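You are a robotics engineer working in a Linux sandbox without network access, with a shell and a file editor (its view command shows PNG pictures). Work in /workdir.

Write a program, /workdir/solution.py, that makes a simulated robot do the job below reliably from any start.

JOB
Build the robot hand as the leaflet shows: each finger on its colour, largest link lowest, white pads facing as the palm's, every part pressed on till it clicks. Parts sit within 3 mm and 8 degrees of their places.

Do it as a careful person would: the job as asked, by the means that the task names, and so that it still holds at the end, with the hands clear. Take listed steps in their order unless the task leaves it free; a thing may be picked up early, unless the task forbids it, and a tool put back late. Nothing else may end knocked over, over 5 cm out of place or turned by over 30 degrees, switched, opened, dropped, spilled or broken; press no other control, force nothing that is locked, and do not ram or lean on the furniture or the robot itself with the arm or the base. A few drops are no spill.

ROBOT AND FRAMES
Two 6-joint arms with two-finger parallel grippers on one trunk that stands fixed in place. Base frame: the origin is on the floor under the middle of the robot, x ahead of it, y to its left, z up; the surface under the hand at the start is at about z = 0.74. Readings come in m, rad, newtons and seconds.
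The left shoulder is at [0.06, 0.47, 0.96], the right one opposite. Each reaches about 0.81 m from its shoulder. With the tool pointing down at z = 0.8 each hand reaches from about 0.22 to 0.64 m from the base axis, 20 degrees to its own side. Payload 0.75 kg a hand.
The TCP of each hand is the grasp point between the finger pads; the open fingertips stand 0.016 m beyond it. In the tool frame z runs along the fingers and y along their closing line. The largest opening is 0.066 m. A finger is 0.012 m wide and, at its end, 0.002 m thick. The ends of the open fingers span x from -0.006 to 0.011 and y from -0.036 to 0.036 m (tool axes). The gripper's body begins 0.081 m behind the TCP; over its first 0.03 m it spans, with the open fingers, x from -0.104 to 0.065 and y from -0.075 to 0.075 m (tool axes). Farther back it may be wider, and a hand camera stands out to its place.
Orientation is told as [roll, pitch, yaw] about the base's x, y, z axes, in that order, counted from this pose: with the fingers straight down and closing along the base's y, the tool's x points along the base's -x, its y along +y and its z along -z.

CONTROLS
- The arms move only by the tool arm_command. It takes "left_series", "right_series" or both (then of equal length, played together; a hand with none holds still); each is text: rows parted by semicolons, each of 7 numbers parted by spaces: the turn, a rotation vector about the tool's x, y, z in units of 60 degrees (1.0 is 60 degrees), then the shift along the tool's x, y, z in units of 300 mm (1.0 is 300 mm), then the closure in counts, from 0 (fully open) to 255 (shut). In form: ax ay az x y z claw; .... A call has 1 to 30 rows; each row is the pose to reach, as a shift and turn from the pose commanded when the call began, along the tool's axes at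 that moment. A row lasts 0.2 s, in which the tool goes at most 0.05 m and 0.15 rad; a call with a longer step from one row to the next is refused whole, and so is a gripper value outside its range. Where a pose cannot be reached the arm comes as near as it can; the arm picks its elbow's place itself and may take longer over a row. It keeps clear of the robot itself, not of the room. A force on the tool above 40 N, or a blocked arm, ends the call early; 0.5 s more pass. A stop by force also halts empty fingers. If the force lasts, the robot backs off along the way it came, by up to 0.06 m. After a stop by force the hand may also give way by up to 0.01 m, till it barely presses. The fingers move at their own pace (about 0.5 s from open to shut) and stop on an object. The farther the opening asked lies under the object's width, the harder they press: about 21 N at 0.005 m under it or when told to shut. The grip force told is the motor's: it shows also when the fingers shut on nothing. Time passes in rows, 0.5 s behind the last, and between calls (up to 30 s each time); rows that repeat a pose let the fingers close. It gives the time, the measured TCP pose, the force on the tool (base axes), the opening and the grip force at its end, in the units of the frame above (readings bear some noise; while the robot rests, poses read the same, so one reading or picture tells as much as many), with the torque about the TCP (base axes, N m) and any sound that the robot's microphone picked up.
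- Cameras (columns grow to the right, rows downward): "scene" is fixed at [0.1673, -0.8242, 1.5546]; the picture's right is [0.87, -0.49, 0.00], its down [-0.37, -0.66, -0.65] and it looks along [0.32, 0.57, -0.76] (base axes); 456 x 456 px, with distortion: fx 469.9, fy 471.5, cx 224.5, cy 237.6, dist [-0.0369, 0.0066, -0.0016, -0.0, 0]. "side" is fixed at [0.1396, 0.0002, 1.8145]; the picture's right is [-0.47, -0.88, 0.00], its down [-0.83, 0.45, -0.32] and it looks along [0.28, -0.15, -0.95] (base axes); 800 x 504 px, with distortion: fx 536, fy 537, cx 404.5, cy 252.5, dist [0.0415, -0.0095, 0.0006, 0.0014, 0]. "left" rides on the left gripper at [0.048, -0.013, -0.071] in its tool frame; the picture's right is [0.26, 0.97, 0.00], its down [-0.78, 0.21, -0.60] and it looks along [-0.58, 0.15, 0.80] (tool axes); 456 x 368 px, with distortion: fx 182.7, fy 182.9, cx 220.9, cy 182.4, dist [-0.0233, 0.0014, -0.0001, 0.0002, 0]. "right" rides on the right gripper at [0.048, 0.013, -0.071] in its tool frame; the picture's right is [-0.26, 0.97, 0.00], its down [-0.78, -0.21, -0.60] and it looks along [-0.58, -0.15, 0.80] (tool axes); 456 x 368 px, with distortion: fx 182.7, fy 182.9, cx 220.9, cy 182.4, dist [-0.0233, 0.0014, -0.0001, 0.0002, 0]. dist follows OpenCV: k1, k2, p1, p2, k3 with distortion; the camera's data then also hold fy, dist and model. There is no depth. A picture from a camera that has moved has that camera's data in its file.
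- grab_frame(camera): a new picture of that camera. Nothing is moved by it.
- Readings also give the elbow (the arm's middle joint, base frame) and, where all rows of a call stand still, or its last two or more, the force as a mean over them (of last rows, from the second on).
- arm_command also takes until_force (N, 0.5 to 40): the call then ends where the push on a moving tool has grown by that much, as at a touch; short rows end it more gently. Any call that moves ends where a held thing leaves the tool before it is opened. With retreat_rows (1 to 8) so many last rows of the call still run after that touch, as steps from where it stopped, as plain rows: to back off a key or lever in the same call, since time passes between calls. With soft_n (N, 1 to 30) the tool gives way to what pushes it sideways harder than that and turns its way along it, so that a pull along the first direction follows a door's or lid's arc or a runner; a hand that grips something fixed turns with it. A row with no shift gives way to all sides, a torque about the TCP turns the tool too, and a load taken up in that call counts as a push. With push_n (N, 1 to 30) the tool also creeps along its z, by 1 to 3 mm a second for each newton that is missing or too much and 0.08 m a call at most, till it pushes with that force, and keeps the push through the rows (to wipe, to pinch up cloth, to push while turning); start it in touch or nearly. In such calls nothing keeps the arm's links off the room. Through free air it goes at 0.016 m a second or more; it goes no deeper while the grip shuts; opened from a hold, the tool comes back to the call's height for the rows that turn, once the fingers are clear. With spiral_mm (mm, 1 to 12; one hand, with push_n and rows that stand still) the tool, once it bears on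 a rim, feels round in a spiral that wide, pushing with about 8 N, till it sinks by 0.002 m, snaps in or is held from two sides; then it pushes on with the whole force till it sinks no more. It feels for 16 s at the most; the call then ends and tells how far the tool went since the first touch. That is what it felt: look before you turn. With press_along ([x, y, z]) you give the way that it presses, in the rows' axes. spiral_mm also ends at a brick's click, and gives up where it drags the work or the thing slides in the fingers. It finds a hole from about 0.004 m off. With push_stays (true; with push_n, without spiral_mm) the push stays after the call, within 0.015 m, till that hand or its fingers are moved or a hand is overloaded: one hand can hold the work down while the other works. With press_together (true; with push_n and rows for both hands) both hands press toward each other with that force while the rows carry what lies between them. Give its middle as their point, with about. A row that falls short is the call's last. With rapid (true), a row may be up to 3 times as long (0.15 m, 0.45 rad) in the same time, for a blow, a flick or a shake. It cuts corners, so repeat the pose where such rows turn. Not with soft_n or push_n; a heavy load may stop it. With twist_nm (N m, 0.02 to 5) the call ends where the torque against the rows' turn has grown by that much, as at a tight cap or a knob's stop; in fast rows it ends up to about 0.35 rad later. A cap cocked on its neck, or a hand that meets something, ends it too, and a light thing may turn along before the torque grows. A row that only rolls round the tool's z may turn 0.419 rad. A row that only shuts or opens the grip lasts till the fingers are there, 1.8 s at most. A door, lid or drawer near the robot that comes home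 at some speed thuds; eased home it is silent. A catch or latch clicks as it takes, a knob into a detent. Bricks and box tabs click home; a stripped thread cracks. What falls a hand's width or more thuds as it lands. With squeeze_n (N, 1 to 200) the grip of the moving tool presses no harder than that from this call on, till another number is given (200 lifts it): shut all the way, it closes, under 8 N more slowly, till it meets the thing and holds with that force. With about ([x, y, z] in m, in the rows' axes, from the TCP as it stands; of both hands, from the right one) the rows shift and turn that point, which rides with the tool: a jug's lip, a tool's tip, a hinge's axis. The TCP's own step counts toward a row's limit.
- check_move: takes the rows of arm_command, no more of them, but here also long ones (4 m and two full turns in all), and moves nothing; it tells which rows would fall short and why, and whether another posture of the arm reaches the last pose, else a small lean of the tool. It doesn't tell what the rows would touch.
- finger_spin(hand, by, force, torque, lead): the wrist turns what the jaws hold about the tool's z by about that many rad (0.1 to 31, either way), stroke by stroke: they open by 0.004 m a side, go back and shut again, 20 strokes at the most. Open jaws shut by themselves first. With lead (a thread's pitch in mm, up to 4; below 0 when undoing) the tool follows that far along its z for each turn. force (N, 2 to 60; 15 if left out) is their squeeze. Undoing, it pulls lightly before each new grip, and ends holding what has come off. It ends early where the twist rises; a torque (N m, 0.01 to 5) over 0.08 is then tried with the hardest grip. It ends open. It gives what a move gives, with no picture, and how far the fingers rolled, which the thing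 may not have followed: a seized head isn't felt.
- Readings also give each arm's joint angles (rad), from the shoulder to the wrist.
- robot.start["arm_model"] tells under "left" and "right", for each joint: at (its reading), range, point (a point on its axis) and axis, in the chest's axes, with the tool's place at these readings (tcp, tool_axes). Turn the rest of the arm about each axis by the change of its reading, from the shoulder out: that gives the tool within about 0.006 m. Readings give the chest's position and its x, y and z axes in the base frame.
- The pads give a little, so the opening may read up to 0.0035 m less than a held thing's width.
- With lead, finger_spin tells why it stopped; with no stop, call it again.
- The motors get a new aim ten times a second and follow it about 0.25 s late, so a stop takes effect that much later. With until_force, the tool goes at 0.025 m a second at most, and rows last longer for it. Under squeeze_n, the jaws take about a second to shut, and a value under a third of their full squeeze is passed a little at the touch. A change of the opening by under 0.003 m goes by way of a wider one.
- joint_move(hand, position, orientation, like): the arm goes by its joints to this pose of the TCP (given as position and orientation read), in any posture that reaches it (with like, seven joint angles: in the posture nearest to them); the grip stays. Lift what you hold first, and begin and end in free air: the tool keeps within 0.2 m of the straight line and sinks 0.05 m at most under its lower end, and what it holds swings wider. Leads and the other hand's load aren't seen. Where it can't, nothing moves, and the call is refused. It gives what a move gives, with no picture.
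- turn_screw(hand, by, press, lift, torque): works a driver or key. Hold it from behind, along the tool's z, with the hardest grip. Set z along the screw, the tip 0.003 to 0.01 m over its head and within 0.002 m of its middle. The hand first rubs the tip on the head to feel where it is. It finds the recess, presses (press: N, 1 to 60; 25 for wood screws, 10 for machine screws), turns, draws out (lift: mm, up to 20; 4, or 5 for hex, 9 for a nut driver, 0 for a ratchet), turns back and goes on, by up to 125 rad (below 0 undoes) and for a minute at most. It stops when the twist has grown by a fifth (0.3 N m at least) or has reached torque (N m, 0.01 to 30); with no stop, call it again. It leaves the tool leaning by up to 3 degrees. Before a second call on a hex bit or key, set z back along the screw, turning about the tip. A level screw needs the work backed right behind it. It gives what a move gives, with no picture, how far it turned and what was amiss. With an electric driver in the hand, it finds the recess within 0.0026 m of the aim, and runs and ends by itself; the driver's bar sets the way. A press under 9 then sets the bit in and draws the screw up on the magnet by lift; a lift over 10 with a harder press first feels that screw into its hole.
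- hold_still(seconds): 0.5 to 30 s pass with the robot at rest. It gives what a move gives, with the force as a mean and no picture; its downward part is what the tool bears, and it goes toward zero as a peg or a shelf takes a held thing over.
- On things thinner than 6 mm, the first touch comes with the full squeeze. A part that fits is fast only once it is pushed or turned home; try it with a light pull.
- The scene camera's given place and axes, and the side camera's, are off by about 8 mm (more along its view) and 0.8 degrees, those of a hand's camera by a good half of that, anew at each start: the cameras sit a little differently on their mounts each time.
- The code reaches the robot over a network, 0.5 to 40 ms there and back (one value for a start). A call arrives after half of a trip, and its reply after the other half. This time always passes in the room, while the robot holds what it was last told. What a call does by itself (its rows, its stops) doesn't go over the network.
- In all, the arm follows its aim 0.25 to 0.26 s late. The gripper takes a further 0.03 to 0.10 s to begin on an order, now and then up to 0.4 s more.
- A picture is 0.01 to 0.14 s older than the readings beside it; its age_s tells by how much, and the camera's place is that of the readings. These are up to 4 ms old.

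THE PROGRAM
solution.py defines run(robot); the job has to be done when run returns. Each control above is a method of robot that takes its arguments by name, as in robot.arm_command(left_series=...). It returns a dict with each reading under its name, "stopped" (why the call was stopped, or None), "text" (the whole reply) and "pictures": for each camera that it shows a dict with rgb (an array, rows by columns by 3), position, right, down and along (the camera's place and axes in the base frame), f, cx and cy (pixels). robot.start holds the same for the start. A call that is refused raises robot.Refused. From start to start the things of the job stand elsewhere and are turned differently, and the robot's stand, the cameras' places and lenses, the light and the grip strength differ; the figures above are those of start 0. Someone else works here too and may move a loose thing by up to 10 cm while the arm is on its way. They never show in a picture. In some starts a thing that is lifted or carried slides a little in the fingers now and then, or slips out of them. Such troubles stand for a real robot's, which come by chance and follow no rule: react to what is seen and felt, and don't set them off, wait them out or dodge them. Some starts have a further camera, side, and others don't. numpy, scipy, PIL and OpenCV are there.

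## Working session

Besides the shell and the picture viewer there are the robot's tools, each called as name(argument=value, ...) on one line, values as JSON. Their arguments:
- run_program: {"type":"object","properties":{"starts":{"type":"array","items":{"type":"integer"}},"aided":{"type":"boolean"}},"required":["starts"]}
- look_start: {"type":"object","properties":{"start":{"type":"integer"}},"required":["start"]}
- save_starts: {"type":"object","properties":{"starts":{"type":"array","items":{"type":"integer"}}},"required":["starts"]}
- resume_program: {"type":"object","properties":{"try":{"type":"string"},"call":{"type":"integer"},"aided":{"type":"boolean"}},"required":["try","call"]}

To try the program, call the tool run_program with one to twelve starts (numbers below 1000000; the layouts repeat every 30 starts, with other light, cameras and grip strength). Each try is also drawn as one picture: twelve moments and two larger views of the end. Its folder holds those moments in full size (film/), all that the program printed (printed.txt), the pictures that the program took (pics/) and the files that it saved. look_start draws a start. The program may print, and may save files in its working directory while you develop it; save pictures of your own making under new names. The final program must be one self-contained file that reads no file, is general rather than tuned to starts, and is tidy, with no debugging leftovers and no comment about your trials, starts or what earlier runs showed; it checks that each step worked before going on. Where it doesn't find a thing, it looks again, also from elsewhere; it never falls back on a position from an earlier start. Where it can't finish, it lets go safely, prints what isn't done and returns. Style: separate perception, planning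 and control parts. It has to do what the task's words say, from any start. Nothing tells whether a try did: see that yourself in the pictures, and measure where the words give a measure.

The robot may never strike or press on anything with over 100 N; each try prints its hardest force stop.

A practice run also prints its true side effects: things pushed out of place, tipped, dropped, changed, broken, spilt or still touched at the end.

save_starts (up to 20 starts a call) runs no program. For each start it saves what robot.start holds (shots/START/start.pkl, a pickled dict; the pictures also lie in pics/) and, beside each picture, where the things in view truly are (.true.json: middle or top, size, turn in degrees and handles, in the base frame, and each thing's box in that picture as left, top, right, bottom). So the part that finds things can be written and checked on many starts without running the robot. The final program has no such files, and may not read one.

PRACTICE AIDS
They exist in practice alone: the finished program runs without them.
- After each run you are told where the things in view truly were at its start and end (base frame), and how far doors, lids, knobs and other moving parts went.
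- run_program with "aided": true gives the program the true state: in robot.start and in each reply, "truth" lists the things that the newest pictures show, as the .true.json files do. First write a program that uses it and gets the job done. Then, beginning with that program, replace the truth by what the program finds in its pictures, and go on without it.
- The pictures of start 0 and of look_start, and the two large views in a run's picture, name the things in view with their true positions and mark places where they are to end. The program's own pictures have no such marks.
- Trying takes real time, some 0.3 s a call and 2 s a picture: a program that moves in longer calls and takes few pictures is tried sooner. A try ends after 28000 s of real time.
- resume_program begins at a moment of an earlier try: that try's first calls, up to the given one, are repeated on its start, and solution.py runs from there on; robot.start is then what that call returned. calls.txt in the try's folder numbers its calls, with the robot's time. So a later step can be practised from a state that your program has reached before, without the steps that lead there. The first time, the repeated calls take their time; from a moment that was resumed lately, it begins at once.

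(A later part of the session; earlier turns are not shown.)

```bash
cd /workdir && wc -l src/*.py && cat src/10_geometry.py src/20_models.py
```

```text
  144 src/10_geometry.py
  178 src/20_models.py
  440 src/30_perception.py
   83 src/35_bench.py
  348 src/40_planning.py
  147 src/50_control.py
  340 src/60_job.py
   45 src/90_debug.py
 1725 total
"""Builds the robot hand of the leaflet: knuckles, long links, short links and fingertips, pressed onto the palm.

The file has these parts: geometry, models, perception, planning, control and the job itself.
Poses are 4 x 4 matrices in the base frame, in metres and radians; only the model drawings are in millimetres.
"""
import collections
import dataclasses
import functools
import itertools
from dataclasses import dataclass, field

import cv2
import numpy as np
from scipy.optimize import least_squares
from scipy.spatial import ConvexHull, KDTree
from scipy.spatial.transform import Rotation

# ======================================================================================================================
# Geometry
# ======================================================================================================================

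X, Y, Z = np.eye(3)
DEGREE = np.pi / 180


def frame(position=(0, 0, 0), rotation=None):
    pose = np.eye(4)
    pose[:3, 3] = position
    if rotation is not None:
        pose[:3, :3] = rotation
    return pose


def turned(vector):
    return cv2.Rodrigues(np.asarray(vector, float))[0]


def turn_of(rotation):
    return Rotation.from_matrix(rotation).as_rotvec()


def inverse(pose):
    return frame(-pose[:3, :3].T @ pose[:3, 3], pose[:3, :3].T)


def apply(pose, points):
    return np.asarray(points) @ pose[:3, :3].T + pose[:3, 3]


def raised(pose, height):
    return frame(Z * height) @ pose


def length(vector):
    return np.linalg.norm(vector, axis=-1)


def unit(vector):
    return vector / length(vector)[..., None]


def heading(vector):
    return np.arctan2(vector[1], vector[0])


def box(xs, ys, zs):
    return np.array(list(itertools.product(xs, ys, zs))) / 1000


def lathe(profile, sides):
    """Corners of a solid of revolution about z, from (radius, height) pairs."""
    angles = (np.arange(sides) + 0.5) * 2 * np.pi / sides
    grow = 2 / (1 + np.cos(np.pi / sides))
    return np.array([(grow * r * np.cos(a), grow * r * np.sin(a), z) for r, z in profile for a in angles]) / 1000


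class Shape:
    """A union of convex solids, each given as (corners, stuff)."""

    def __init__(self, solids):
        planes, first, edges, faces = [], [], [], []
        for corners, _ in solids:
            hull = ConvexHull(corners)
            normals = hull.equations[:, :3]
            kept, face = np.unique((normals @ normals.T > 1 - 1e-7).argmax(1), return_inverse=True)
            first.append(len(planes))
            planes.extend(hull.equations[kept])
            for i, triangle in enumerate(hull.simplices):
                for j, other in enumerate(hull.neighbors[i]):
                    if face[i] < face[other]:
                        edges.append(corners[np.delete(triangle, j)])
                        faces.append((first[-1] + face[i], first[-1] + face[other]))
        self.planes, self.first, self.edges, self.faces = map(np.array, (planes, first, edges, faces))
        self.stuff = np.array([stuff for _, stuff in solids])
        self.corners = np.vstack([corners for corners, _ in solids])
        self.centre = (self.corners.min(0) + self.corners.max(0)) / 2
        self.radius = length(self.corners - self.centre).max()

    def cast(self, pose, eye, rays):
        """Distance to, and stuff of, the first surface on each unit ray from the eye."""
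        distance, stuff = np.full(len(rays), np.inf), np.zeros(len(rays), int)
        centre = apply(pose, self.centre) - eye
        near = np.nonzero((rays @ centre) ** 2 >= centre @ centre - self.radius ** 2)[0]
        if len(near):
            height = self.planes[:, :3] @ apply(inverse(pose), eye) + self.planes[:, 3]
            slope = (self.planes[:, :3] @ pose[:3, :3].T) @ rays[near].T + 1e-12
            crossing = -height[:, None] / slope
            enter = np.maximum.reduceat(np.where(slope < 0, crossing, -np.inf), self.first)
            leave = np.minimum.reduceat(np.where(slope > 0, crossing, np.inf), self.first)
            enter[(enter >= leave) | (enter <= 0)] = np.inf
            distance[near] = enter.min(0)
            stuff[near] = np.where(np.isfinite(distance[near]), self.stuff[enter.argmin(0)], 0)
        return distance, stuff

    def clearance(self, points):
        """How far, at least, each point (in the shape's own frame) lies outside the shape."""
        return np.maximum.reduceat(self.planes[:, :3] @ points.T + self.planes[:, 3:], self.first).min(0)

    def normals(self, points):
        """The outward normals at points on the surface."""
        return self.planes[np.abs(self.planes[:, :3] @ points.T + self.planes[:, 3:]).argmin(0), :3]

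    def cloud(self):
        """Points that stand for the surface in clearance checks: along the edges and over the faces."""
        step = np.clip(self.radius / 20, 0.004, 0.025)
        along = [np.linspace(a, b, int(length(b - a) / step) + 2) for a, b in self.edges]
        grid = np.stack(np.meshgrid(*[np.arange(a + step / 2, b, step)
                                      for a, b in zip(self.corners.min(0), self.corners.max(0))]), -1).reshape(-1, 3)
        points = np.vstack(along + [grid[np.abs(self.clearance(grid) + step / 2) <= step / 2]])
        points = points[self.clearance(points) > -step]
        return points[np.unique(np.round(points / step * 1.5), axis=0, return_index=True)[1]]


def cast(bodies, eye, rays):
    """Like Shape.cast, for a list of bodies: (shape, pose) pairs."""
    distance, stuff = np.full(len(rays), np.inf), np.zeros(len(rays), int)
    for shape, pose in bodies:
        its_distance, its_stuff = shape.cast(pose, eye, rays)
        nearer = its_distance < distance
        distance[nearer], stuff[nearer] = its_distance[nearer], its_stuff[nearer]
    return distance, stuff


# ======================================================================================================================
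# Models: what the parts, the palm, the leaflet and the gripper look like
# ======================================================================================================================

NOTHING, RED, GREEN, BLUE, YELLOW, DARK, WHITE, METAL, UNKNOWN = range(9)
COLOURS = {RED: "red", GREEN: "green", BLUE: "blue", YELLOW: "yellow"}
TABLE = 0.74
PEG = 0.011


@dataclass(frozen=True)
class Kind:
    """A kind of part. Its frame lies in the middle of its foot: z up, the pad on -y, the motor on +y."""
    name: str
    width: float
    depth: float
    height: float
    pad: tuple = None       # width, lower edge, upper edge
    disc: tuple = None      # radius, height
    motor: tuple = None     # width, lower edge, upper edge
    peg: tuple = None       # width and depth, or the diameter


KNUCKLE = Kind("knuckle", 35, 30, 46, (24, 6, 40), (9.3, 33), (28.5, 11, 43), (14, 9))
LONG_LINK = Kind("long link", 28, 25, 36, (17.5, 5, 31), (7.7, 25), (21.5, 11, 33), (13, 9))
SHORT_LINK = Kind("short link", 24, 22, 25, (14, 5, 20), (6.5, 13.5), None, (9.5,))
FINGERTIP = Kind("fingertip", 24, 24, 30)
LINKS = (KNUCKLE, LONG_LINK, SHORT_LINK)
LAYERS = LINKS + (FINGERTIP,)

# The palm's frame lies on the table under the green socket, with x along the row and the pad on -y.
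SOCKETS = {RED: (-52, 95), GREEN: (0, 95), BLUE: (52, 95), YELLOW: (107.7, 52.5)}

# The ways in which a part can rest on the table: upright first, then on its sides.
RESTS = (np.eye(3), turned(Y * np.pi / 2), turned(-Y * np.pi / 2), turned(X * np.pi / 2), turned(-X * np.pi / 2))

# The table top's corners in the palm's frame.
TABLE_FROM, TABLE_TO = np.array([-0.58, -0.22]), np.array([0.62, 0.5])

LEAFLET_WIDTH, LEAFLET_LENGTH, LEAFLET_LEAN = 0.423, 0.305, 28 * DEGREE


def about(width):
    return -width / 2, width / 2


@functools.cache
def part_shape(kind, colour):
    if kind is FINGERTIP:
        radius = kind.width / 2
        dome = [(radius * np.cos(a), kind.height - radius + radius * np.sin(a))
                for a in np.radians([0, 22, 45, 66, 84])]
        return Shape([(lathe([(radius, 0)] + dome, 16), WHITE)])
    back, top = kind.depth / 2, kind.height
    ends = top - 1, top + PEG * 1000
    peg = box(*map(about, kind.peg), ends) if len(kind.peg) == 2 else lathe([(kind.peg[0] / 2, z) for z in ends], 8)
    solids = [(box(about(kind.width), about(kind.depth), (0, top)), colour),
              (box(about(kind.pad[0]), (-back - 2, -back + 1), kind.pad[1:]), WHITE), (peg, METAL)]
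    for radius, width, sides, stuff in ((kind.disc[0], 0.4, 12, DARK), (kind.disc[0] * 0.47, 0.6, 6, METAL)):
        disc = lathe([(radius, x) for x in about(kind.width + width)], sides)[:, [2, 0, 1]]
        solids.append((disc + Z * kind.disc[1] / 1000, stuff))
    if kind.motor:
        solids.append((box(about(kind.motor[0]), (back - 1, back + 7), kind.motor[1:]), DARK))
    return Shape(solids)


@functools.cache
def palm_shape():
    solids = [(box(about(144.2), about(39.7), (28.5, 95)), DARK),
              (box((71, 126.4), about(36.1), (32.2, 52.5)), DARK),
              (box(about(100.3), (-22.3, -19), (35.4, 73.4)), WHITE),
              (box(about(146), about(98), (0, 4)), METAL),
              (lathe([(28, 3), (28, 30)], 8), METAL)]
    for colour, (x, z) in SOCKETS.items():
        front = -18.05 if colour == YELLOW else -19.85
        solids += [(box((x - 14.2, x + 14.2), about(28.4), (z - 1, z + 0.2)), colour),
                   (box((x - 13.2, x + 13.2), (front - 0.2, front + 1), (z - 15.5, z - 5.7)), colour),
                   (box((x - 7, x + 7), about(9), (z - 1, z + PEG * 1000)), METAL)]
    return Shape(solids)


@functools.cache
def leaflet_shape():
    """The leaning board with the room under it. Its frame lies in the middle of its foot, with x to its back."""
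    back, top = LEAFLET_LENGTH * np.sin(LEAFLET_LEAN), LEAFLET_LENGTH * np.cos(LEAFLET_LEAN)
    corners = [(x, y, z) for y in about(LEAFLET_WIDTH) for x, z in ((0, 0), (back, top), (back + 0.03, 0))]
    return Shape([(np.array(corners), UNKNOWN)])


def jaw_solids(gap, stuff):
    """Each jaw is a wedge on a block, drawn as cuts: z, range of x, inner and outer distance from the gap."""
    wedge = ((16.5, (-1.8, 8), (0, 1.7)), (-30, (-18.5, 17.2), (4.5, 22.1)))
    block = ((-29, (-19, 17.5), (4, 23)), (-50, (-26, 31), (6, 36)), (-70, (-33, 31), (8, 36)))
    return [(np.array([(x, side * (gap * 500 + y), z) for z, xs, ys in cuts for x in xs for y in ys]) / 1000, made_of)
            for side in (-1, 1) for cuts, made_of in ((wedge, stuff), (block, UNKNOWN))]


@functools.cache
def jaws_shape(gap_mm, stuff=UNKNOWN):
    return Shape(jaw_solids(gap_mm / 1000, stuff))


@functools.cache
def gripper_shape(gap_mm):
    """The jaws with the camera and the gripper's body."""
    return Shape(jaw_solids(gap_mm / 1000, UNKNOWN) + [(box((33, 65), about(60), (-85, -60)), UNKNOWN),
                                                       (box((-104, 65), about(150), (-150, -81)), UNKNOWN),
                                                       (box((-50, 50), about(100), (-240, -150)), UNKNOWN)])


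@functools.cache
def trunk_shape():
    """The robot's platform and the arms' pedestals, in the base frame."""
    pedestal = lathe([(108, 740), (108, 1000)], 12)
    return Shape([(box((0, 135), about(1200), (740, 880)), UNKNOWN)]
                 + [(pedestal + (0.06, y, 0), UNKNOWN) for y in (-0.47, 0.47)])


@functools.cache
def unseen_shape():
    """The room in which things may stand, as long as the bench has not been seen; in the base frame."""
    return Shape([(box((140, 480), about(1600), (860, 870)), UNKNOWN), (box((480, 900), about(1600), (860, 1010)), UNKNOWN)])


def nominal_eye(side):
    """The hand camera's pose in the tool frame, as drawn."""
    s = 1 if side == "right" else -1
    axes = [[-s * 0.256, -0.7758, -0.5768], [0.9667, -s * 0.2055, -s * 0.1527], [0, -0.5966, 0.8025]]
    return frame((0.048, s * 0.0127, -0.0707), Rotation.from_matrix(axes).as_matrix())


def resting(kind, rotation, place):
    """The pose of a part that rests on the table, turned like this, with its centre over this place."""
    shape = part_shape(kind, RED)
    origin = np.asarray(place)[:2] - (rotation @ shape.centre)[:2]
    return frame((*origin, TABLE - (shape.corners @ rotation[2]).min()), rotation)


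def seat_of(palm, colour, kind):
    """Where a part belongs."""
    x, z = SOCKETS[colour]
    below = sum(lower.height for lower in LAYERS[:LAYERS.index(kind)])
    return palm @ frame((x / 1000, 0, (z + below) / 1000))


@dataclass(eq=False)
class Part:
    """A part as it was last seen."""
    kind: Kind
    colour: int
    pose: np.ndarray
    weight: float = 0.0     # how good the best look at it was
    votes: np.ndarray = field(default_factory=lambda: np.zeros(4))      # evidence for its four quarter turns

    @property
    def shape(self):
        return part_shape(self.kind, self.colour)

    @property
    def body(self):
        return self.shape, self.pose

    @property
    def centre(self):
        return apply(self.pose, self.shape.centre)

    @property
    def cloud(self):
        return apply(self.pose, self.shape.cloud)

    @property
    def upright(self):
        return self.pose[2, 2] > 0.9

    def __str__(self):
        return self.kind.name if self.kind is FINGERTIP else f"{COLOURS[self.colour]} {self.kind.name}"
```

```bash
cd /workdir && cat src/30_perception.py
```

```text
# ======================================================================================================================
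# Perception
# ======================================================================================================================

CHROMA = np.array([[1, -0.5, -0.5], [-0.5, 1, -0.5], [-0.5, -0.5, 1], [0.5, 0.5, -1]], np.float32)


def camera_of(picture):
    axes = np.column_stack([picture["right"], picture["down"], picture["along"]])
    return frame(picture["position"], Rotation.from_matrix(axes).as_matrix())


class View:
    """A white-balanced picture with its camera. Signal 0 is the brightness, signals 1 to 4 are the colours."""

    def __init__(self, picture, camera):
        self.camera = camera
        self.focal = np.array([picture["f"], picture.get("fy", picture["f"])])
        self.middle = np.array([picture["cx"], picture["cy"]])
        self.distortion = np.array(picture.get("dist", np.zeros(5)), float)
        image = picture["rgb"].astype(np.float32)
        plain = image[::3, ::3].reshape(-1, 3)
        plain = plain[(plain.min(1) > 45) & (plain.max(1) < 245)]
        image /= np.median(plain / plain.mean(1, keepdims=True), 0) * np.median(plain.mean(1))
        chroma = image @ CHROMA.T
        self.image, self.size = image, np.array(image.shape[1::-1])
        self.signals = [image.mean(2)] + [np.ascontiguousarray(chroma[..., i]) for i in range(4)]
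        strength = np.clip((chroma.max(2) / np.maximum(image.max(2), 0.25) - 0.22) / 0.2, 0, 1)
        self.shares = {colour: strength * (chroma.argmax(2) == colour - 1) for colour in COLOURS}
        self.shares[DARK] = (1 - strength) * np.clip((0.62 - self.signals[0]) / 0.25, 0, 1)
        self.shares[WHITE] = 1 - strength - self.shares[DARK]

    @property
    def eye(self):
        return self.camera[:3, 3]

    def project(self, points):
        """Pixels of points in the base frame; points behind or far beside the camera land outside the picture."""
        local = (points - self.eye) @ self.camera[:3, :3]
        depth = np.maximum(local[..., 2], np.maximum(length(local[..., :2]) / 2.2, 1e-9))
        x, y = local[..., 0] / depth, local[..., 1] / depth
        k1, k2, p1, p2, k3 = self.distortion
        r = x * x + y * y
        gain = 1 + r * (k1 + r * (k2 + r * k3))
        bent = [x * gain + 2 * p1 * x * y + p2 * (r + 2 * x * x), y * gain + p1 * (r + 2 * y * y) + 2 * p2 * x * y]
        return np.stack(bent, -1) * self.focal + self.middle

    def rays(self, pixels):
        matrix = np.array([[self.focal[0], 0, self.middle[0]], [0, self.focal[1], self.middle[1]], [0, 0, 1]])
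        flat = cv2.undistortPoints(np.asarray(pixels, float).reshape(-1, 1, 2), matrix, self.distortion).reshape(-1, 2)
        return unit(np.column_stack([flat, np.ones(len(flat))])) @ self.camera[:3, :3].T

    def inside(self, pixels, margin=1):
        return ((pixels >= margin) & (pixels <= self.size - 1 - margin)).all(-1)

    def at_height(self, rays, height):
        return self.eye + rays * ((height - self.eye[2]) / np.minimum(rays[..., 2:], -0.05))

    def open_mask(self, bodies):
        """1 where none of these bodies can hide a part on the table."""
        columns, rows = np.meshgrid(*[np.arange(1.5, n, 4) for n in self.size])
        rays = self.rays(np.dstack([columns, rows]))
        distance, stuff = cast(bodies, self.eye, rays)
        hides = (stuff == UNKNOWN) | (self.eye[2] + rays[:, 2] * np.minimum(distance, 9) > TABLE + 0.02) & (stuff > 0)
        mask = cv2.resize(1 - hides.reshape(rows.shape).astype(np.float32), None, fx=4, fy=4)
        return (mask[:self.size[1], :self.size[0]] > 0.9).astype(np.float32)


def sample(image, pixels, mode=cv2.INTER_LINEAR):
    """The image at a two-dimensional array of pixels; 0 outside."""
    return cv2.remap(image, pixels.astype(np.float32), None, mode)


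# ---- Fitting a model to the edges in a picture -----------------------------------------------------------------------

def outline(view, shape, pose):
    """Points about 2.5 pixels apart on the silhouette and sharp edges of a body, with the edges' directions."""
    front = shape.planes[:, :3] @ apply(inverse(pose), view.eye) + shape.planes[:, 3] > 0
    one, other = front[shape.faces].T
    sharp = shape.planes[shape.faces, :3].prod(1).sum(1) < 0.3
    edges = apply(pose, shape.edges[(one != other) | (one & other & sharp)])
    ends = view.project(edges)
    counts = np.clip(np.round(length(ends[:, 0] - ends[:, 1]) / 2.5), 1, 60).astype(int)
    edge = np.repeat(np.arange(len(edges)), counts)
    share = (np.arange(len(edge)) - np.repeat(np.cumsum(counts) - counts, counts) + 0.5) / counts[edge]
    direction = edges[edge, 1] - edges[edge, 0]
    return edges[edge, 0] + direction * share[:, None], direction


def expected_steps(stuff):
    """From the stuff met across each edge (six probes): the signal that steps there, the step's sign, and its worth."""
    before, after = stuff[:, 2], stuff[:, 3]
    signal, sign, worth = np.zeros(len(stuff), int), np.zeros(len(stuff)), np.zeros(len(stuff))
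    coloured = [(side >= RED) & (side <= YELLOW) for side in (before, after)]
    is_before, is_after = stuff == before[:, None], stuff == after[:, None]
    even_before, even_after = is_before[:, :3].all(1), is_after[:, 3:].all(1)
    grey = even_before & even_after & ~coloured[0] & ~coloured[1] & (before != after)
    worth[grey] = 0.6
    sign[grey] = ((before == DARK) * 1.0 - (after == DARK))[grey]
    fold = is_before.all(1) & coloured[0]
    signal[fold], worth[fold] = before[fold], 0.3
    ends = coloured[0] & even_before & ~is_before[:, 3:].any(1)
    signal[ends], sign[ends], worth[ends] = before[ends], -1, 1
    begins = coloured[1] & even_after & ~is_after[:, :3].any(1)
    signal[begins], sign[begins], worth[begins] = after[begins], 1, 1
    worth[((stuff == METAL) | (stuff == UNKNOWN)).any(1)] = 0
    return signal, sign, worth


def match_edges(view, bodies, others, reach):
    """Searches across the bodies' visible edges. Gives points, normals, offsets in pixels, worths and firmness."""
    points, directions = (np.vstack(part) for part in zip(*[outline(view, *body) for body in bodies]))
    seen = view.inside(view.project(points), 4)
    sight = points[seen] - view.eye
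    seen[seen] = cast(bodies + others, view.eye, unit(sight))[0] > length(sight) - 3e-4
    if seen.sum() < 8:
        return None
    points, pixels = points[seen], view.project(points[seen])
    along = unit(view.project(points + directions[seen] * 1e-3) - pixels + 1e-15)
    normals = along[:, ::-1] * (-1, 1)
    probes = pixels[:, None] + normals[:, None] * np.array([-2.4, -1.4, -0.3, 0.3, 1.4, 2.4])[:, None]
    signal, sign, worth = expected_steps(cast(bodies + others, view.eye, view.rays(probes))[1].reshape(-1, 6))
    steps = np.arange(-reach - 1.5, reach + 1.51, 0.5)
    lines = pixels[:, None] + normals[:, None] * steps[:, None]
    profile = np.zeros(lines.shape[:2])
    for i in np.unique(signal):
        its = signal == i
        for beside in (-0.8, 0, 0.8):
            profile[its] += sample(view.signals[i], lines[its] + along[its, None] * beside, cv2.INTER_CUBIC) / 3
    slope = profile[:, 4:] + profile[:, 3:-1] - profile[:, 1:-3] - profile[:, :-4]
    slope = np.where(sign[:, None] == 0, np.abs(slope), slope * sign[:, None])
    left, mid, right, steps = slope[:, :-2], slope[:, 1:-1], slope[:, 2:], steps[3:-3]
    peaks = mid * (mid >= left) * (mid > right)
    best = np.arange(len(points)), (peaks * np.exp(-0.5 * (steps / reach) ** 2)).argmax(1)
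    bend = np.minimum(left[best] - 2 * mid[best] + right[best], -1e-9)
    offsets = steps[best[1]] + 0.25 * np.clip((left[best] - right[best]) / bend, -1, 1)
    return points, normals, offsets, worth, np.clip((peaks[best] - 0.03) / 0.1, 0, 1)


def fit(view, bodies, others, shift, turn, reach, axes=np.eye(3), pivot=None):
    """Moves the bodies as one till their edges meet the picture's; the other bodies only hide them.

    shift and turn tell how far off they may be along and about the axes, reach how many pixels that makes.
    Gives the motion, and the share of the visible edges that are met.
    """
    pivot = apply(bodies[0][1], bodies[0][0].centre) if pivot is None else pivot
    both = np.kron(np.eye(2), axes)
    prior = both @ np.diag(np.concatenate([shift * np.ones(3), turn * np.ones(3)]) ** -2.0) @ both.T
    state, motion, share = np.zeros(6), np.eye(4), 0.0
    for reach in [r for r in (16, 12, 9, 6, 4, 3) if r <= reach] + [2, 2]:
        matches = match_edges(view, [(shape, motion @ pose) for shape, pose in bodies], others, reach)
        if matches is None:
            return np.eye(4), 0.0
        points, normals, offsets, worth, firmness = matches
        pixels = view.project(points)
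        gain = np.column_stack([((view.project(points + 1e-6 * e) - pixels) * normals).sum(1) / 1e-6 for e in np.eye(3)])
        jacobian = np.column_stack([gain, np.cross(points - pivot - state[:3], gain)])
        step = np.zeros(6)
        for scale in reach / np.array([2, 3, 5, 5]):
            weights = worth * firmness / (1 + ((offsets - jacobian @ step) / scale) ** 2) ** 2 / (2 * scale) ** 2
            step = np.linalg.solve(jacobian.T @ (jacobian * weights[:, None]) + prior,
                                   jacobian.T @ (weights * offsets) - prior @ state)
        state += step
        motion = frame(pivot + state[:3], turned(state[3:])) @ frame(-pivot)
        share = (worth * firmness * (np.abs(offsets - jacobian @ step) < 1)).sum() / max(worth.sum(), 8)
    return motion, share


def best_fit(view, bodies, others, guesses, enough, **spread):
    """Fits from one guess (a motion) after the other till one is good enough. Gives the best."""
    best = np.eye(4), -1.0
    for guess in guesses:
        motion, share = fit(view, [(shape, guess @ pose) for shape, pose in bodies], others, **spread)
        if share > best[1]:
            best = motion @ guess, share
        if share >= enough:
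            break
    return best


def find_eye(picture, side, gap):
    """The hand camera's true pose in the tool frame, from the jaws in its picture, and how well they were met."""
    view = View(picture, nominal_eye(side))
    guesses = [frame(0.004 * d) for d in (0 * X, X, -X, Y, -Y)]
    motion, share = best_fit(view, [(jaws_shape(round(gap * 1000, 1), DARK), np.eye(4))], [], guesses, 1.0,
                             shift=0.005, turn=0.004, reach=12)
    return inverse(motion) @ view.camera, share


# ---- The palm and the leaflet ----------------------------------------------------------------------------------------

def socket_rows(view):
    """Pixels of four spots that lie like the palm's red, green, blue and yellow patches, the likeliest first."""
    patches = np.array(list(SOCKETS.values())) / 1000
    spots = []
    for colour, height in zip(SOCKETS, patches[:, 1]):
        _, _, sizes, pixels = cv2.connectedComponentsWithStats((view.shares[colour] > 0.5).astype(np.uint8))
        pixels = pixels[1:][sizes[1:, cv2.CC_STAT_AREA] > 25]
        if not len(pixels):
            return []
        spots.append(list(zip(pixels, view.at_height(view.rays(pixels), TABLE + height)[:, :2])))
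    rows = []
    for red, green, blue in itertools.product(*spots[:3]):
        span = (blue[1] - red[1]) / (patches[2, 0] - patches[0, 0])
        bend = length((red[1] + blue[1]) / 2 - green[1])
        if 0.7 < length(span) < 1.4 and bend < 0.012:
            yellow = min(spots[3], key=lambda spot: length(green[1] + span * patches[3, 0] - spot[1]))
            miss = length(green[1] + span * patches[3, 0] - yellow[1])
            if miss < 0.035:
                pose = frame((*green[1], TABLE), turned(Z * heading(span)))
                rows.append((bend + miss / 3, pose, np.array([red[0], green[0], blue[0], yellow[0]])))
    return [row[1:] for row in sorted(rows, key=lambda row: row[0])]


def find_palm(view, jaws):
    """The bare palm's pose as this camera has it, be the camera some degrees off; or None."""
    patches = np.array([(x, 0, z) for x, z in SOCKETS.values()]) / 1000
    best, best_share = None, 0.55
    for guess, pixels in socket_rows(view)[:4]:
        def posed(x):
            return guess @ frame(x[:3], turned(x[3:]))

        def misses(x):
            return np.concatenate([(view.project(apply(posed(x), patches)) - pixels).ravel() / 2, x[3:5] / 0.05])

        pose = posed(least_squares(misses, np.zeros(6)).x)
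        motion, share = fit(view, [(palm_shape(), pose)], [jaws], shift=0.015, turn=0.08, reach=9)
        if share > best_share:
            best, best_share = motion @ pose, share
    return best


def find_leaflet(views, palm):
    """The leaflet's pose, by its white rim against the table, from (view, open mask) pairs; or None."""
    half, up = LEAFLET_WIDTH / 2, np.array([np.sin(LEAFLET_LEAN), 0, np.cos(LEAFLET_LEAN)])
    foot, flank = np.linspace(-half + 0.01, half - 0.01, 16)[:, None] * Y, np.linspace(0.01, 0.15, 6)[:, None] * up
    rim = np.vstack([foot, flank + half * Y, flank - half * Y])
    inward = np.vstack([np.tile(up, (len(foot), 1)), np.tile(-Y, (len(flank), 1)), np.tile(Y, (len(flank), 1))])
    images = [(view, view.signals[0] * mask) for view, mask in views]

    def contrast(places, turn, width):
        pairs = np.vstack([rim + inward * width, rim - inward * width]) @ turned(Z * turn).T
        total = np.zeros(len(places))
        for view, image in images:
            inner, outer = np.split(sample(image, view.project(places[:, None] + pairs)), 2, axis=1)
            step = np.clip((inner - outer) / (outer + 1e-6), -0.1, 0.25)
            total += (step * (outer > 0.6) * (inner > 0.3)).sum(1)
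        return total

    place, turn, score = palm[:3, 3] + 0.25 * X, 0.0, 0.0
    for width, xs, ys, turns in ((0.014, 0.18, 0.45, 0.45), (0.007, 0.02, 0.03, 0.06), (0.004, 0.008, 0.012, 0.025)):
        places = np.mgrid[-xs:xs:width, -ys:ys:1.5 * width, 0:1].reshape(3, -1).T + place
        scores = [(contrast(places, a, width), a) for a in turn + np.arange(-turns, turns + 1e-6, width * 4)]
        score, turn = max(scores, key=lambda pair: pair[0].max())
        place = places[score.argmax()]
    return frame(place, turned(Z * turn)) if score.max() > 4 else None


# ---- Loose parts -----------------------------------------------------------------------------------------------------

CELL, TEMPLATE_CELLS, SHIFT_CELLS = 0.002, 19, 7
TURN_STEPS, SLOPE_STEP, RANGE_STEP = 24, 7.5 * DEGREE, 0.35
SIGHT_HEIGHT, SIGHT_RANGE, LYING_ODDS = 0.02, 0.56, 0.92
PAINTS = {RED: (1.03, 0.35, 0.3), GREEN: (0.28, 0.74, 0.35), BLUE: (0.33, 0.57, 1.08), YELLOW: (1.27, 1.03, 0.22)}
# Paint and grey of each stuff, on a flank and on top; the table's grey is 1.
SHADES = {RED: ((0.53, 0.07), (0.9, 0.12)), DARK: ((0.02, 0.27), (0.04, 0.36)), WHITE: ((0, 0.74), (0.05, 1.0)),
          METAL: ((0.22, 0.45), (0, 1.3))}


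def window(eye, point, cells):
    """A square of points round this one, four to a cell, that faces the eye and stands upright in its sight."""
    along = unit(point - eye)
    across = unit(np.cross(along, Z) - 1e-9 * Y)
    steps = (np.arange(4 * cells + 2) - 2 * cells - 0.5) * CELL / 2
    return point + steps[None, :, None] * across + steps[:, None, None] * np.cross(along, across)


def to_cells(image):
    return cv2.resize(image.astype(np.float32), None, fx=0.5, fy=0.5, interpolation=cv2.INTER_AREA)


def drawn(kind, pose, eye, points):
    """How a part would look in a window. For each point: paint, grey less the table's, and nearness to the part."""
    shape, rays = part_shape(kind, RED), unit(points - eye).reshape(-1, 3)
    centre = apply(pose, shape.centre)
    depth, stuff = shape.cast(pose, eye, rays)
    look = np.zeros((len(rays), 3), np.float32)
    if centre[2] < TABLE + 0.035:
        ground = eye + rays * (TABLE - eye[2]) / np.minimum(rays[:, 2:], -0.05)
        look[:, 1] = -0.38 * np.exp(-(length((ground - centre)[:, :2]) / (kind.width / 1000)) ** 2)
    hit = stuff > 0
    surface = eye + rays[hit] * depth[hit, None]
    up = shape.normals(apply(inverse(pose), surface)) @ pose[2, :3]
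    if kind is FINGERTIP:
        look[hit, 1] = 0.4 * up + 24 * (surface[:, 2] - centre[2]) - 0.24
    else:
        flank, top = np.array([SHADES.get(made_of, SHADES[RED]) for made_of in range(UNKNOWN)])[stuff[hit]].swapaxes(0, 1)
        look[hit, :2] = flank + up[:, None] * (top - flank) - (0, 1)
    look[hit, 2] = 1
    look = look.reshape(points.shape)
    look[..., 2] = cv2.dilate(look[..., 2], cv2.getStructuringElement(cv2.MORPH_ELLIPSE, (19, 19)))
    return cv2.GaussianBlur(look, (0, 0), 4 * length(centre - eye))


def seen(view, mask, colour, points):
    """What the picture has in a window. For each point: paint, grey less the table's, and how much it counts."""
    pixels = view.project(points).astype(np.float32)
    image, weight = sample(view.image, pixels, cv2.INTER_CUBIC), sample(mask, pixels)
    foreign = sum(sample(view.shares[other], pixels) for other in COLOURS if other != colour)
    plain = weight * sample(view.shares[WHITE], pixels) > 0.8
    image /= np.percentile(image[plain].mean(1), 65) if plain.sum() > 200 else 1
    if colour == WHITE:
        return np.dstack([0.6 * foreign, (image.mean(2) - 1) * (1 - foreign), weight])
    amounts = image @ np.linalg.pinv([PAINTS[colour], np.ones(3)]) - (0, 1)
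    return np.dstack([amounts * (1 - foreign[..., None]), weight * (1 - 0.7 * foreign)])


def explained(evidence, look):
    """By how much a look brings down the squared error of the evidence."""
    return (evidence[..., 2:] * look[..., :2] * (2 * evidence[..., :2] - look[..., :2])).sum()


def likeness(evidence, look):
    """How alike evidence and look are round the part, a slope of the light apart: 1 at best."""
    root = np.sqrt(evidence[..., 2] * look[..., 2]).reshape(-1, 1)
    slopes = np.column_stack([np.ones(len(root)), np.indices(look.shape[:2]).reshape(2, -1).T]) * root
    both = np.dstack([evidence[..., :2], look[..., :2]]).reshape(-1, 4) * root
    found, due = np.split(both - slopes @ np.linalg.lstsq(slopes, both, rcond=None)[0], 2, axis=1)
    spread = max(np.sqrt((found ** 2).sum() * (due ** 2).sum()), 0.7 * (due ** 2).sum(), 1e-9)
    return (found * due).sum() / spread * np.sqrt((root ** 2).sum() / look[..., 2].sum())


@functools.cache
def templates(kind, rest, slope_step, range_step):
    """A resting part as drawn for each turn step, seen along x and downward at this slope and range."""
    along = np.sin(slope_step * SLOPE_STEP) * X - np.cos(slope_step * SLOPE_STEP) * Z
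    point = Z * (TABLE + SIGHT_HEIGHT)
    eye = point - along * np.exp(range_step * RANGE_STEP)
    looks = []
    for step in range(1 if kind is FINGERTIP and rest == 0 else TURN_STEPS):
        rotation = turned(Z * step * 2 * np.pi / TURN_STEPS) @ RESTS[rest]
        height = apply(resting(kind, rotation, point), part_shape(kind, RED).centre)[2]
        pose = resting(kind, rotation, point + along * (height - point[2]) / along[2])
        looks.append(to_cells(drawn(kind, pose, eye, window(eye, point, TEMPLATE_CELLS))))
    return np.array(looks, np.float16).reshape(len(looks), -1, 3)


def seeds(view, mask):
    """Places on the table where a colour, or a white spot, stands out, as (colour, point) pairs."""
    cell = 0.004
    steps = np.arange(-SIGHT_RANGE, SIGHT_RANGE, cell, dtype=np.float32)
    points = np.dstack([*np.meshgrid(steps + view.eye[0], steps + view.eye[1]),
                        np.full((len(steps),) * 2, TABLE + SIGHT_HEIGHT)])
    pixels, sight = view.project(points).astype(np.float32), points - view.eye
    distance = length(sight)
    usable = (sample(mask, pixels) > 0.9) & (distance < SIGHT_RANGE) & (sight[..., 2] < -0.4 * distance)

    def blurred(image, width):
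        return cv2.GaussianBlur(image, (0, 0), width / cell)

    maps = {colour: blurred(sample(view.shares[colour] * mask, pixels), 0.009) - 0.15 for colour in COLOURS}
    light = sample(view.signals[0], pixels)
    grey = usable * sample(view.shares[WHITE], pixels) + 1e-6
    around = blurred(light * grey, 0.018) / blurred(grey, 0.018)
    maps[WHITE] = blurred(grey * (light / (around + 1e-6) - 1), 0.005) - 0.06
    return [(colour, point) for colour, peaks in maps.items()
            for point in points[usable & (peaks > 0) & (peaks == cv2.dilate(peaks, np.ones((5, 5))))]]


def recognise(view, mask, colour, point, rests):
    """The part that best explains the picture near the point, and how much it explains."""
    cells = to_cells(seen(view, mask, colour, window(view.eye, point, TEMPLATE_CELLS + SHIFT_CELLS)))
    size = 2 * TEMPLATE_CELLS + 1
    shifted = np.lib.stride_tricks.sliding_window_view(cells, (size, size), (0, 1))
    shifted = np.moveaxis(shifted, 2, 0).reshape(3, -1, size * size)
    paint, grey = shifted[:2] * shifted[2]
    sight = point - view.eye
    slope, distance = round(np.arccos(-unit(sight)[2]) / SLOPE_STEP), round(np.log(length(sight)) / RANGE_STEP)
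    found = []
    for kind in [FINGERTIP] if colour == WHITE else LINKS:
        for rest in rests[:2 if kind is FINGERTIP else None]:
            looks = templates(kind, rest, slope, distance).astype(np.float32)
            its_paint, its_grey = looks[..., :2].T.copy()
            gains = 2 * (paint @ its_paint + grey @ its_grey) - shifted[2] @ (its_paint ** 2 + its_grey ** 2)
            gains *= 1 if rest == 0 else LYING_ODDS
            shift, step = np.unravel_index(gains.argmax(), gains.shape)
            found.append((gains.max(), kind, rest, shift, step, looks[step], gains.max(0)))
    gain, kind, rest, shift, step, look, by_turn = max(found, key=lambda match: match[0])
    rotation = turned(Z * (heading(sight) + step * 2 * np.pi / TURN_STEPS)) @ RESTS[rest]
    height = apply(resting(kind, rotation, point), part_shape(kind, RED).centre)[2]
    aim = to_cells(window(view.eye, point, SHIFT_CELLS)).reshape(-1, 3)[shift]
    part = Part(kind, colour, resting(kind, rotation, view.at_height(unit(aim - view.eye), height)))
    part.weight = likeness(*[cells.reshape(size, size, 3) for cells in (shifted[:, shift].T, look)])
    if kind is not FINGERTIP and rest == 0:
        part.votes = np.roll(by_turn, 1 - step).reshape(4, -1)[:, :3].max(1) - gain
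    return gain, part


def free_share(view, mask, part):
    return sample(mask, view.project(apply(part.pose, part.shape.corners))[None]).mean()


def find_parts(view, mask, places, lying_within):
    """The loose parts that the view shows at these seeds. Their weights tell how good a look it gives of them."""
    matches = [recognise(view, mask, colour, point, range(5 if length(point - view.eye) < lying_within else 1))
               for colour, point in places]
    parts = []
    for _, part in sorted(matches, key=lambda match: -match[0]):
        if part.weight > 0.68 and all(length((part.centre - other.centre)[:2]) > 0.022 for other in parts):
            parts.append(part)
    for part in parts:
        part.weight = part.weight ** 4 * (0.1 + free_share(view, mask, part) ** 6) / length(part.centre - view.eye) ** 2
        part.votes *= min(part.weight / 20, 1)
    return parts


def quarter_turned(pose, quarters):
    return pose @ frame(rotation=turned(Z * quarters * np.pi / 2))


def examine(view, mask, part, others, turns, guesses=(np.eye(4),), **spread):
    """Fits a part from near by in each of these quarter turns, and takes the one that all looks so far speak for.

    Gives the share of its edges that are met.
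    """
    points = window(view.eye, part.centre, TEMPLATE_CELLS)
    evidence = seen(view, mask, part.colour, points)
    fits, gains = {}, np.full(4, -np.inf)
    for quarters in turns:
        pose = quarter_turned(part.pose, quarters)
        motion, share = best_fit(view, [(part.shape, pose)], others, guesses, 0.7, **spread)
        fits[quarters] = motion @ pose, share
        gains[quarters] = explained(evidence, drawn(part.kind, motion @ pose, view.eye, points)) / 4
    note("examine", str(part), part.votes, gains - gains.max(), [round(f[1], 2) for f in fits.values()])
    part.votes = part.votes + np.maximum(gains - gains.max(), -20) * (len(turns) > 1)
    best = max(turns, key=lambda quarters: part.votes[quarters])
    part.pose, part.votes = fits[best][0], np.roll(part.votes - part.votes[best], -best)
    return fits[best][1]
```

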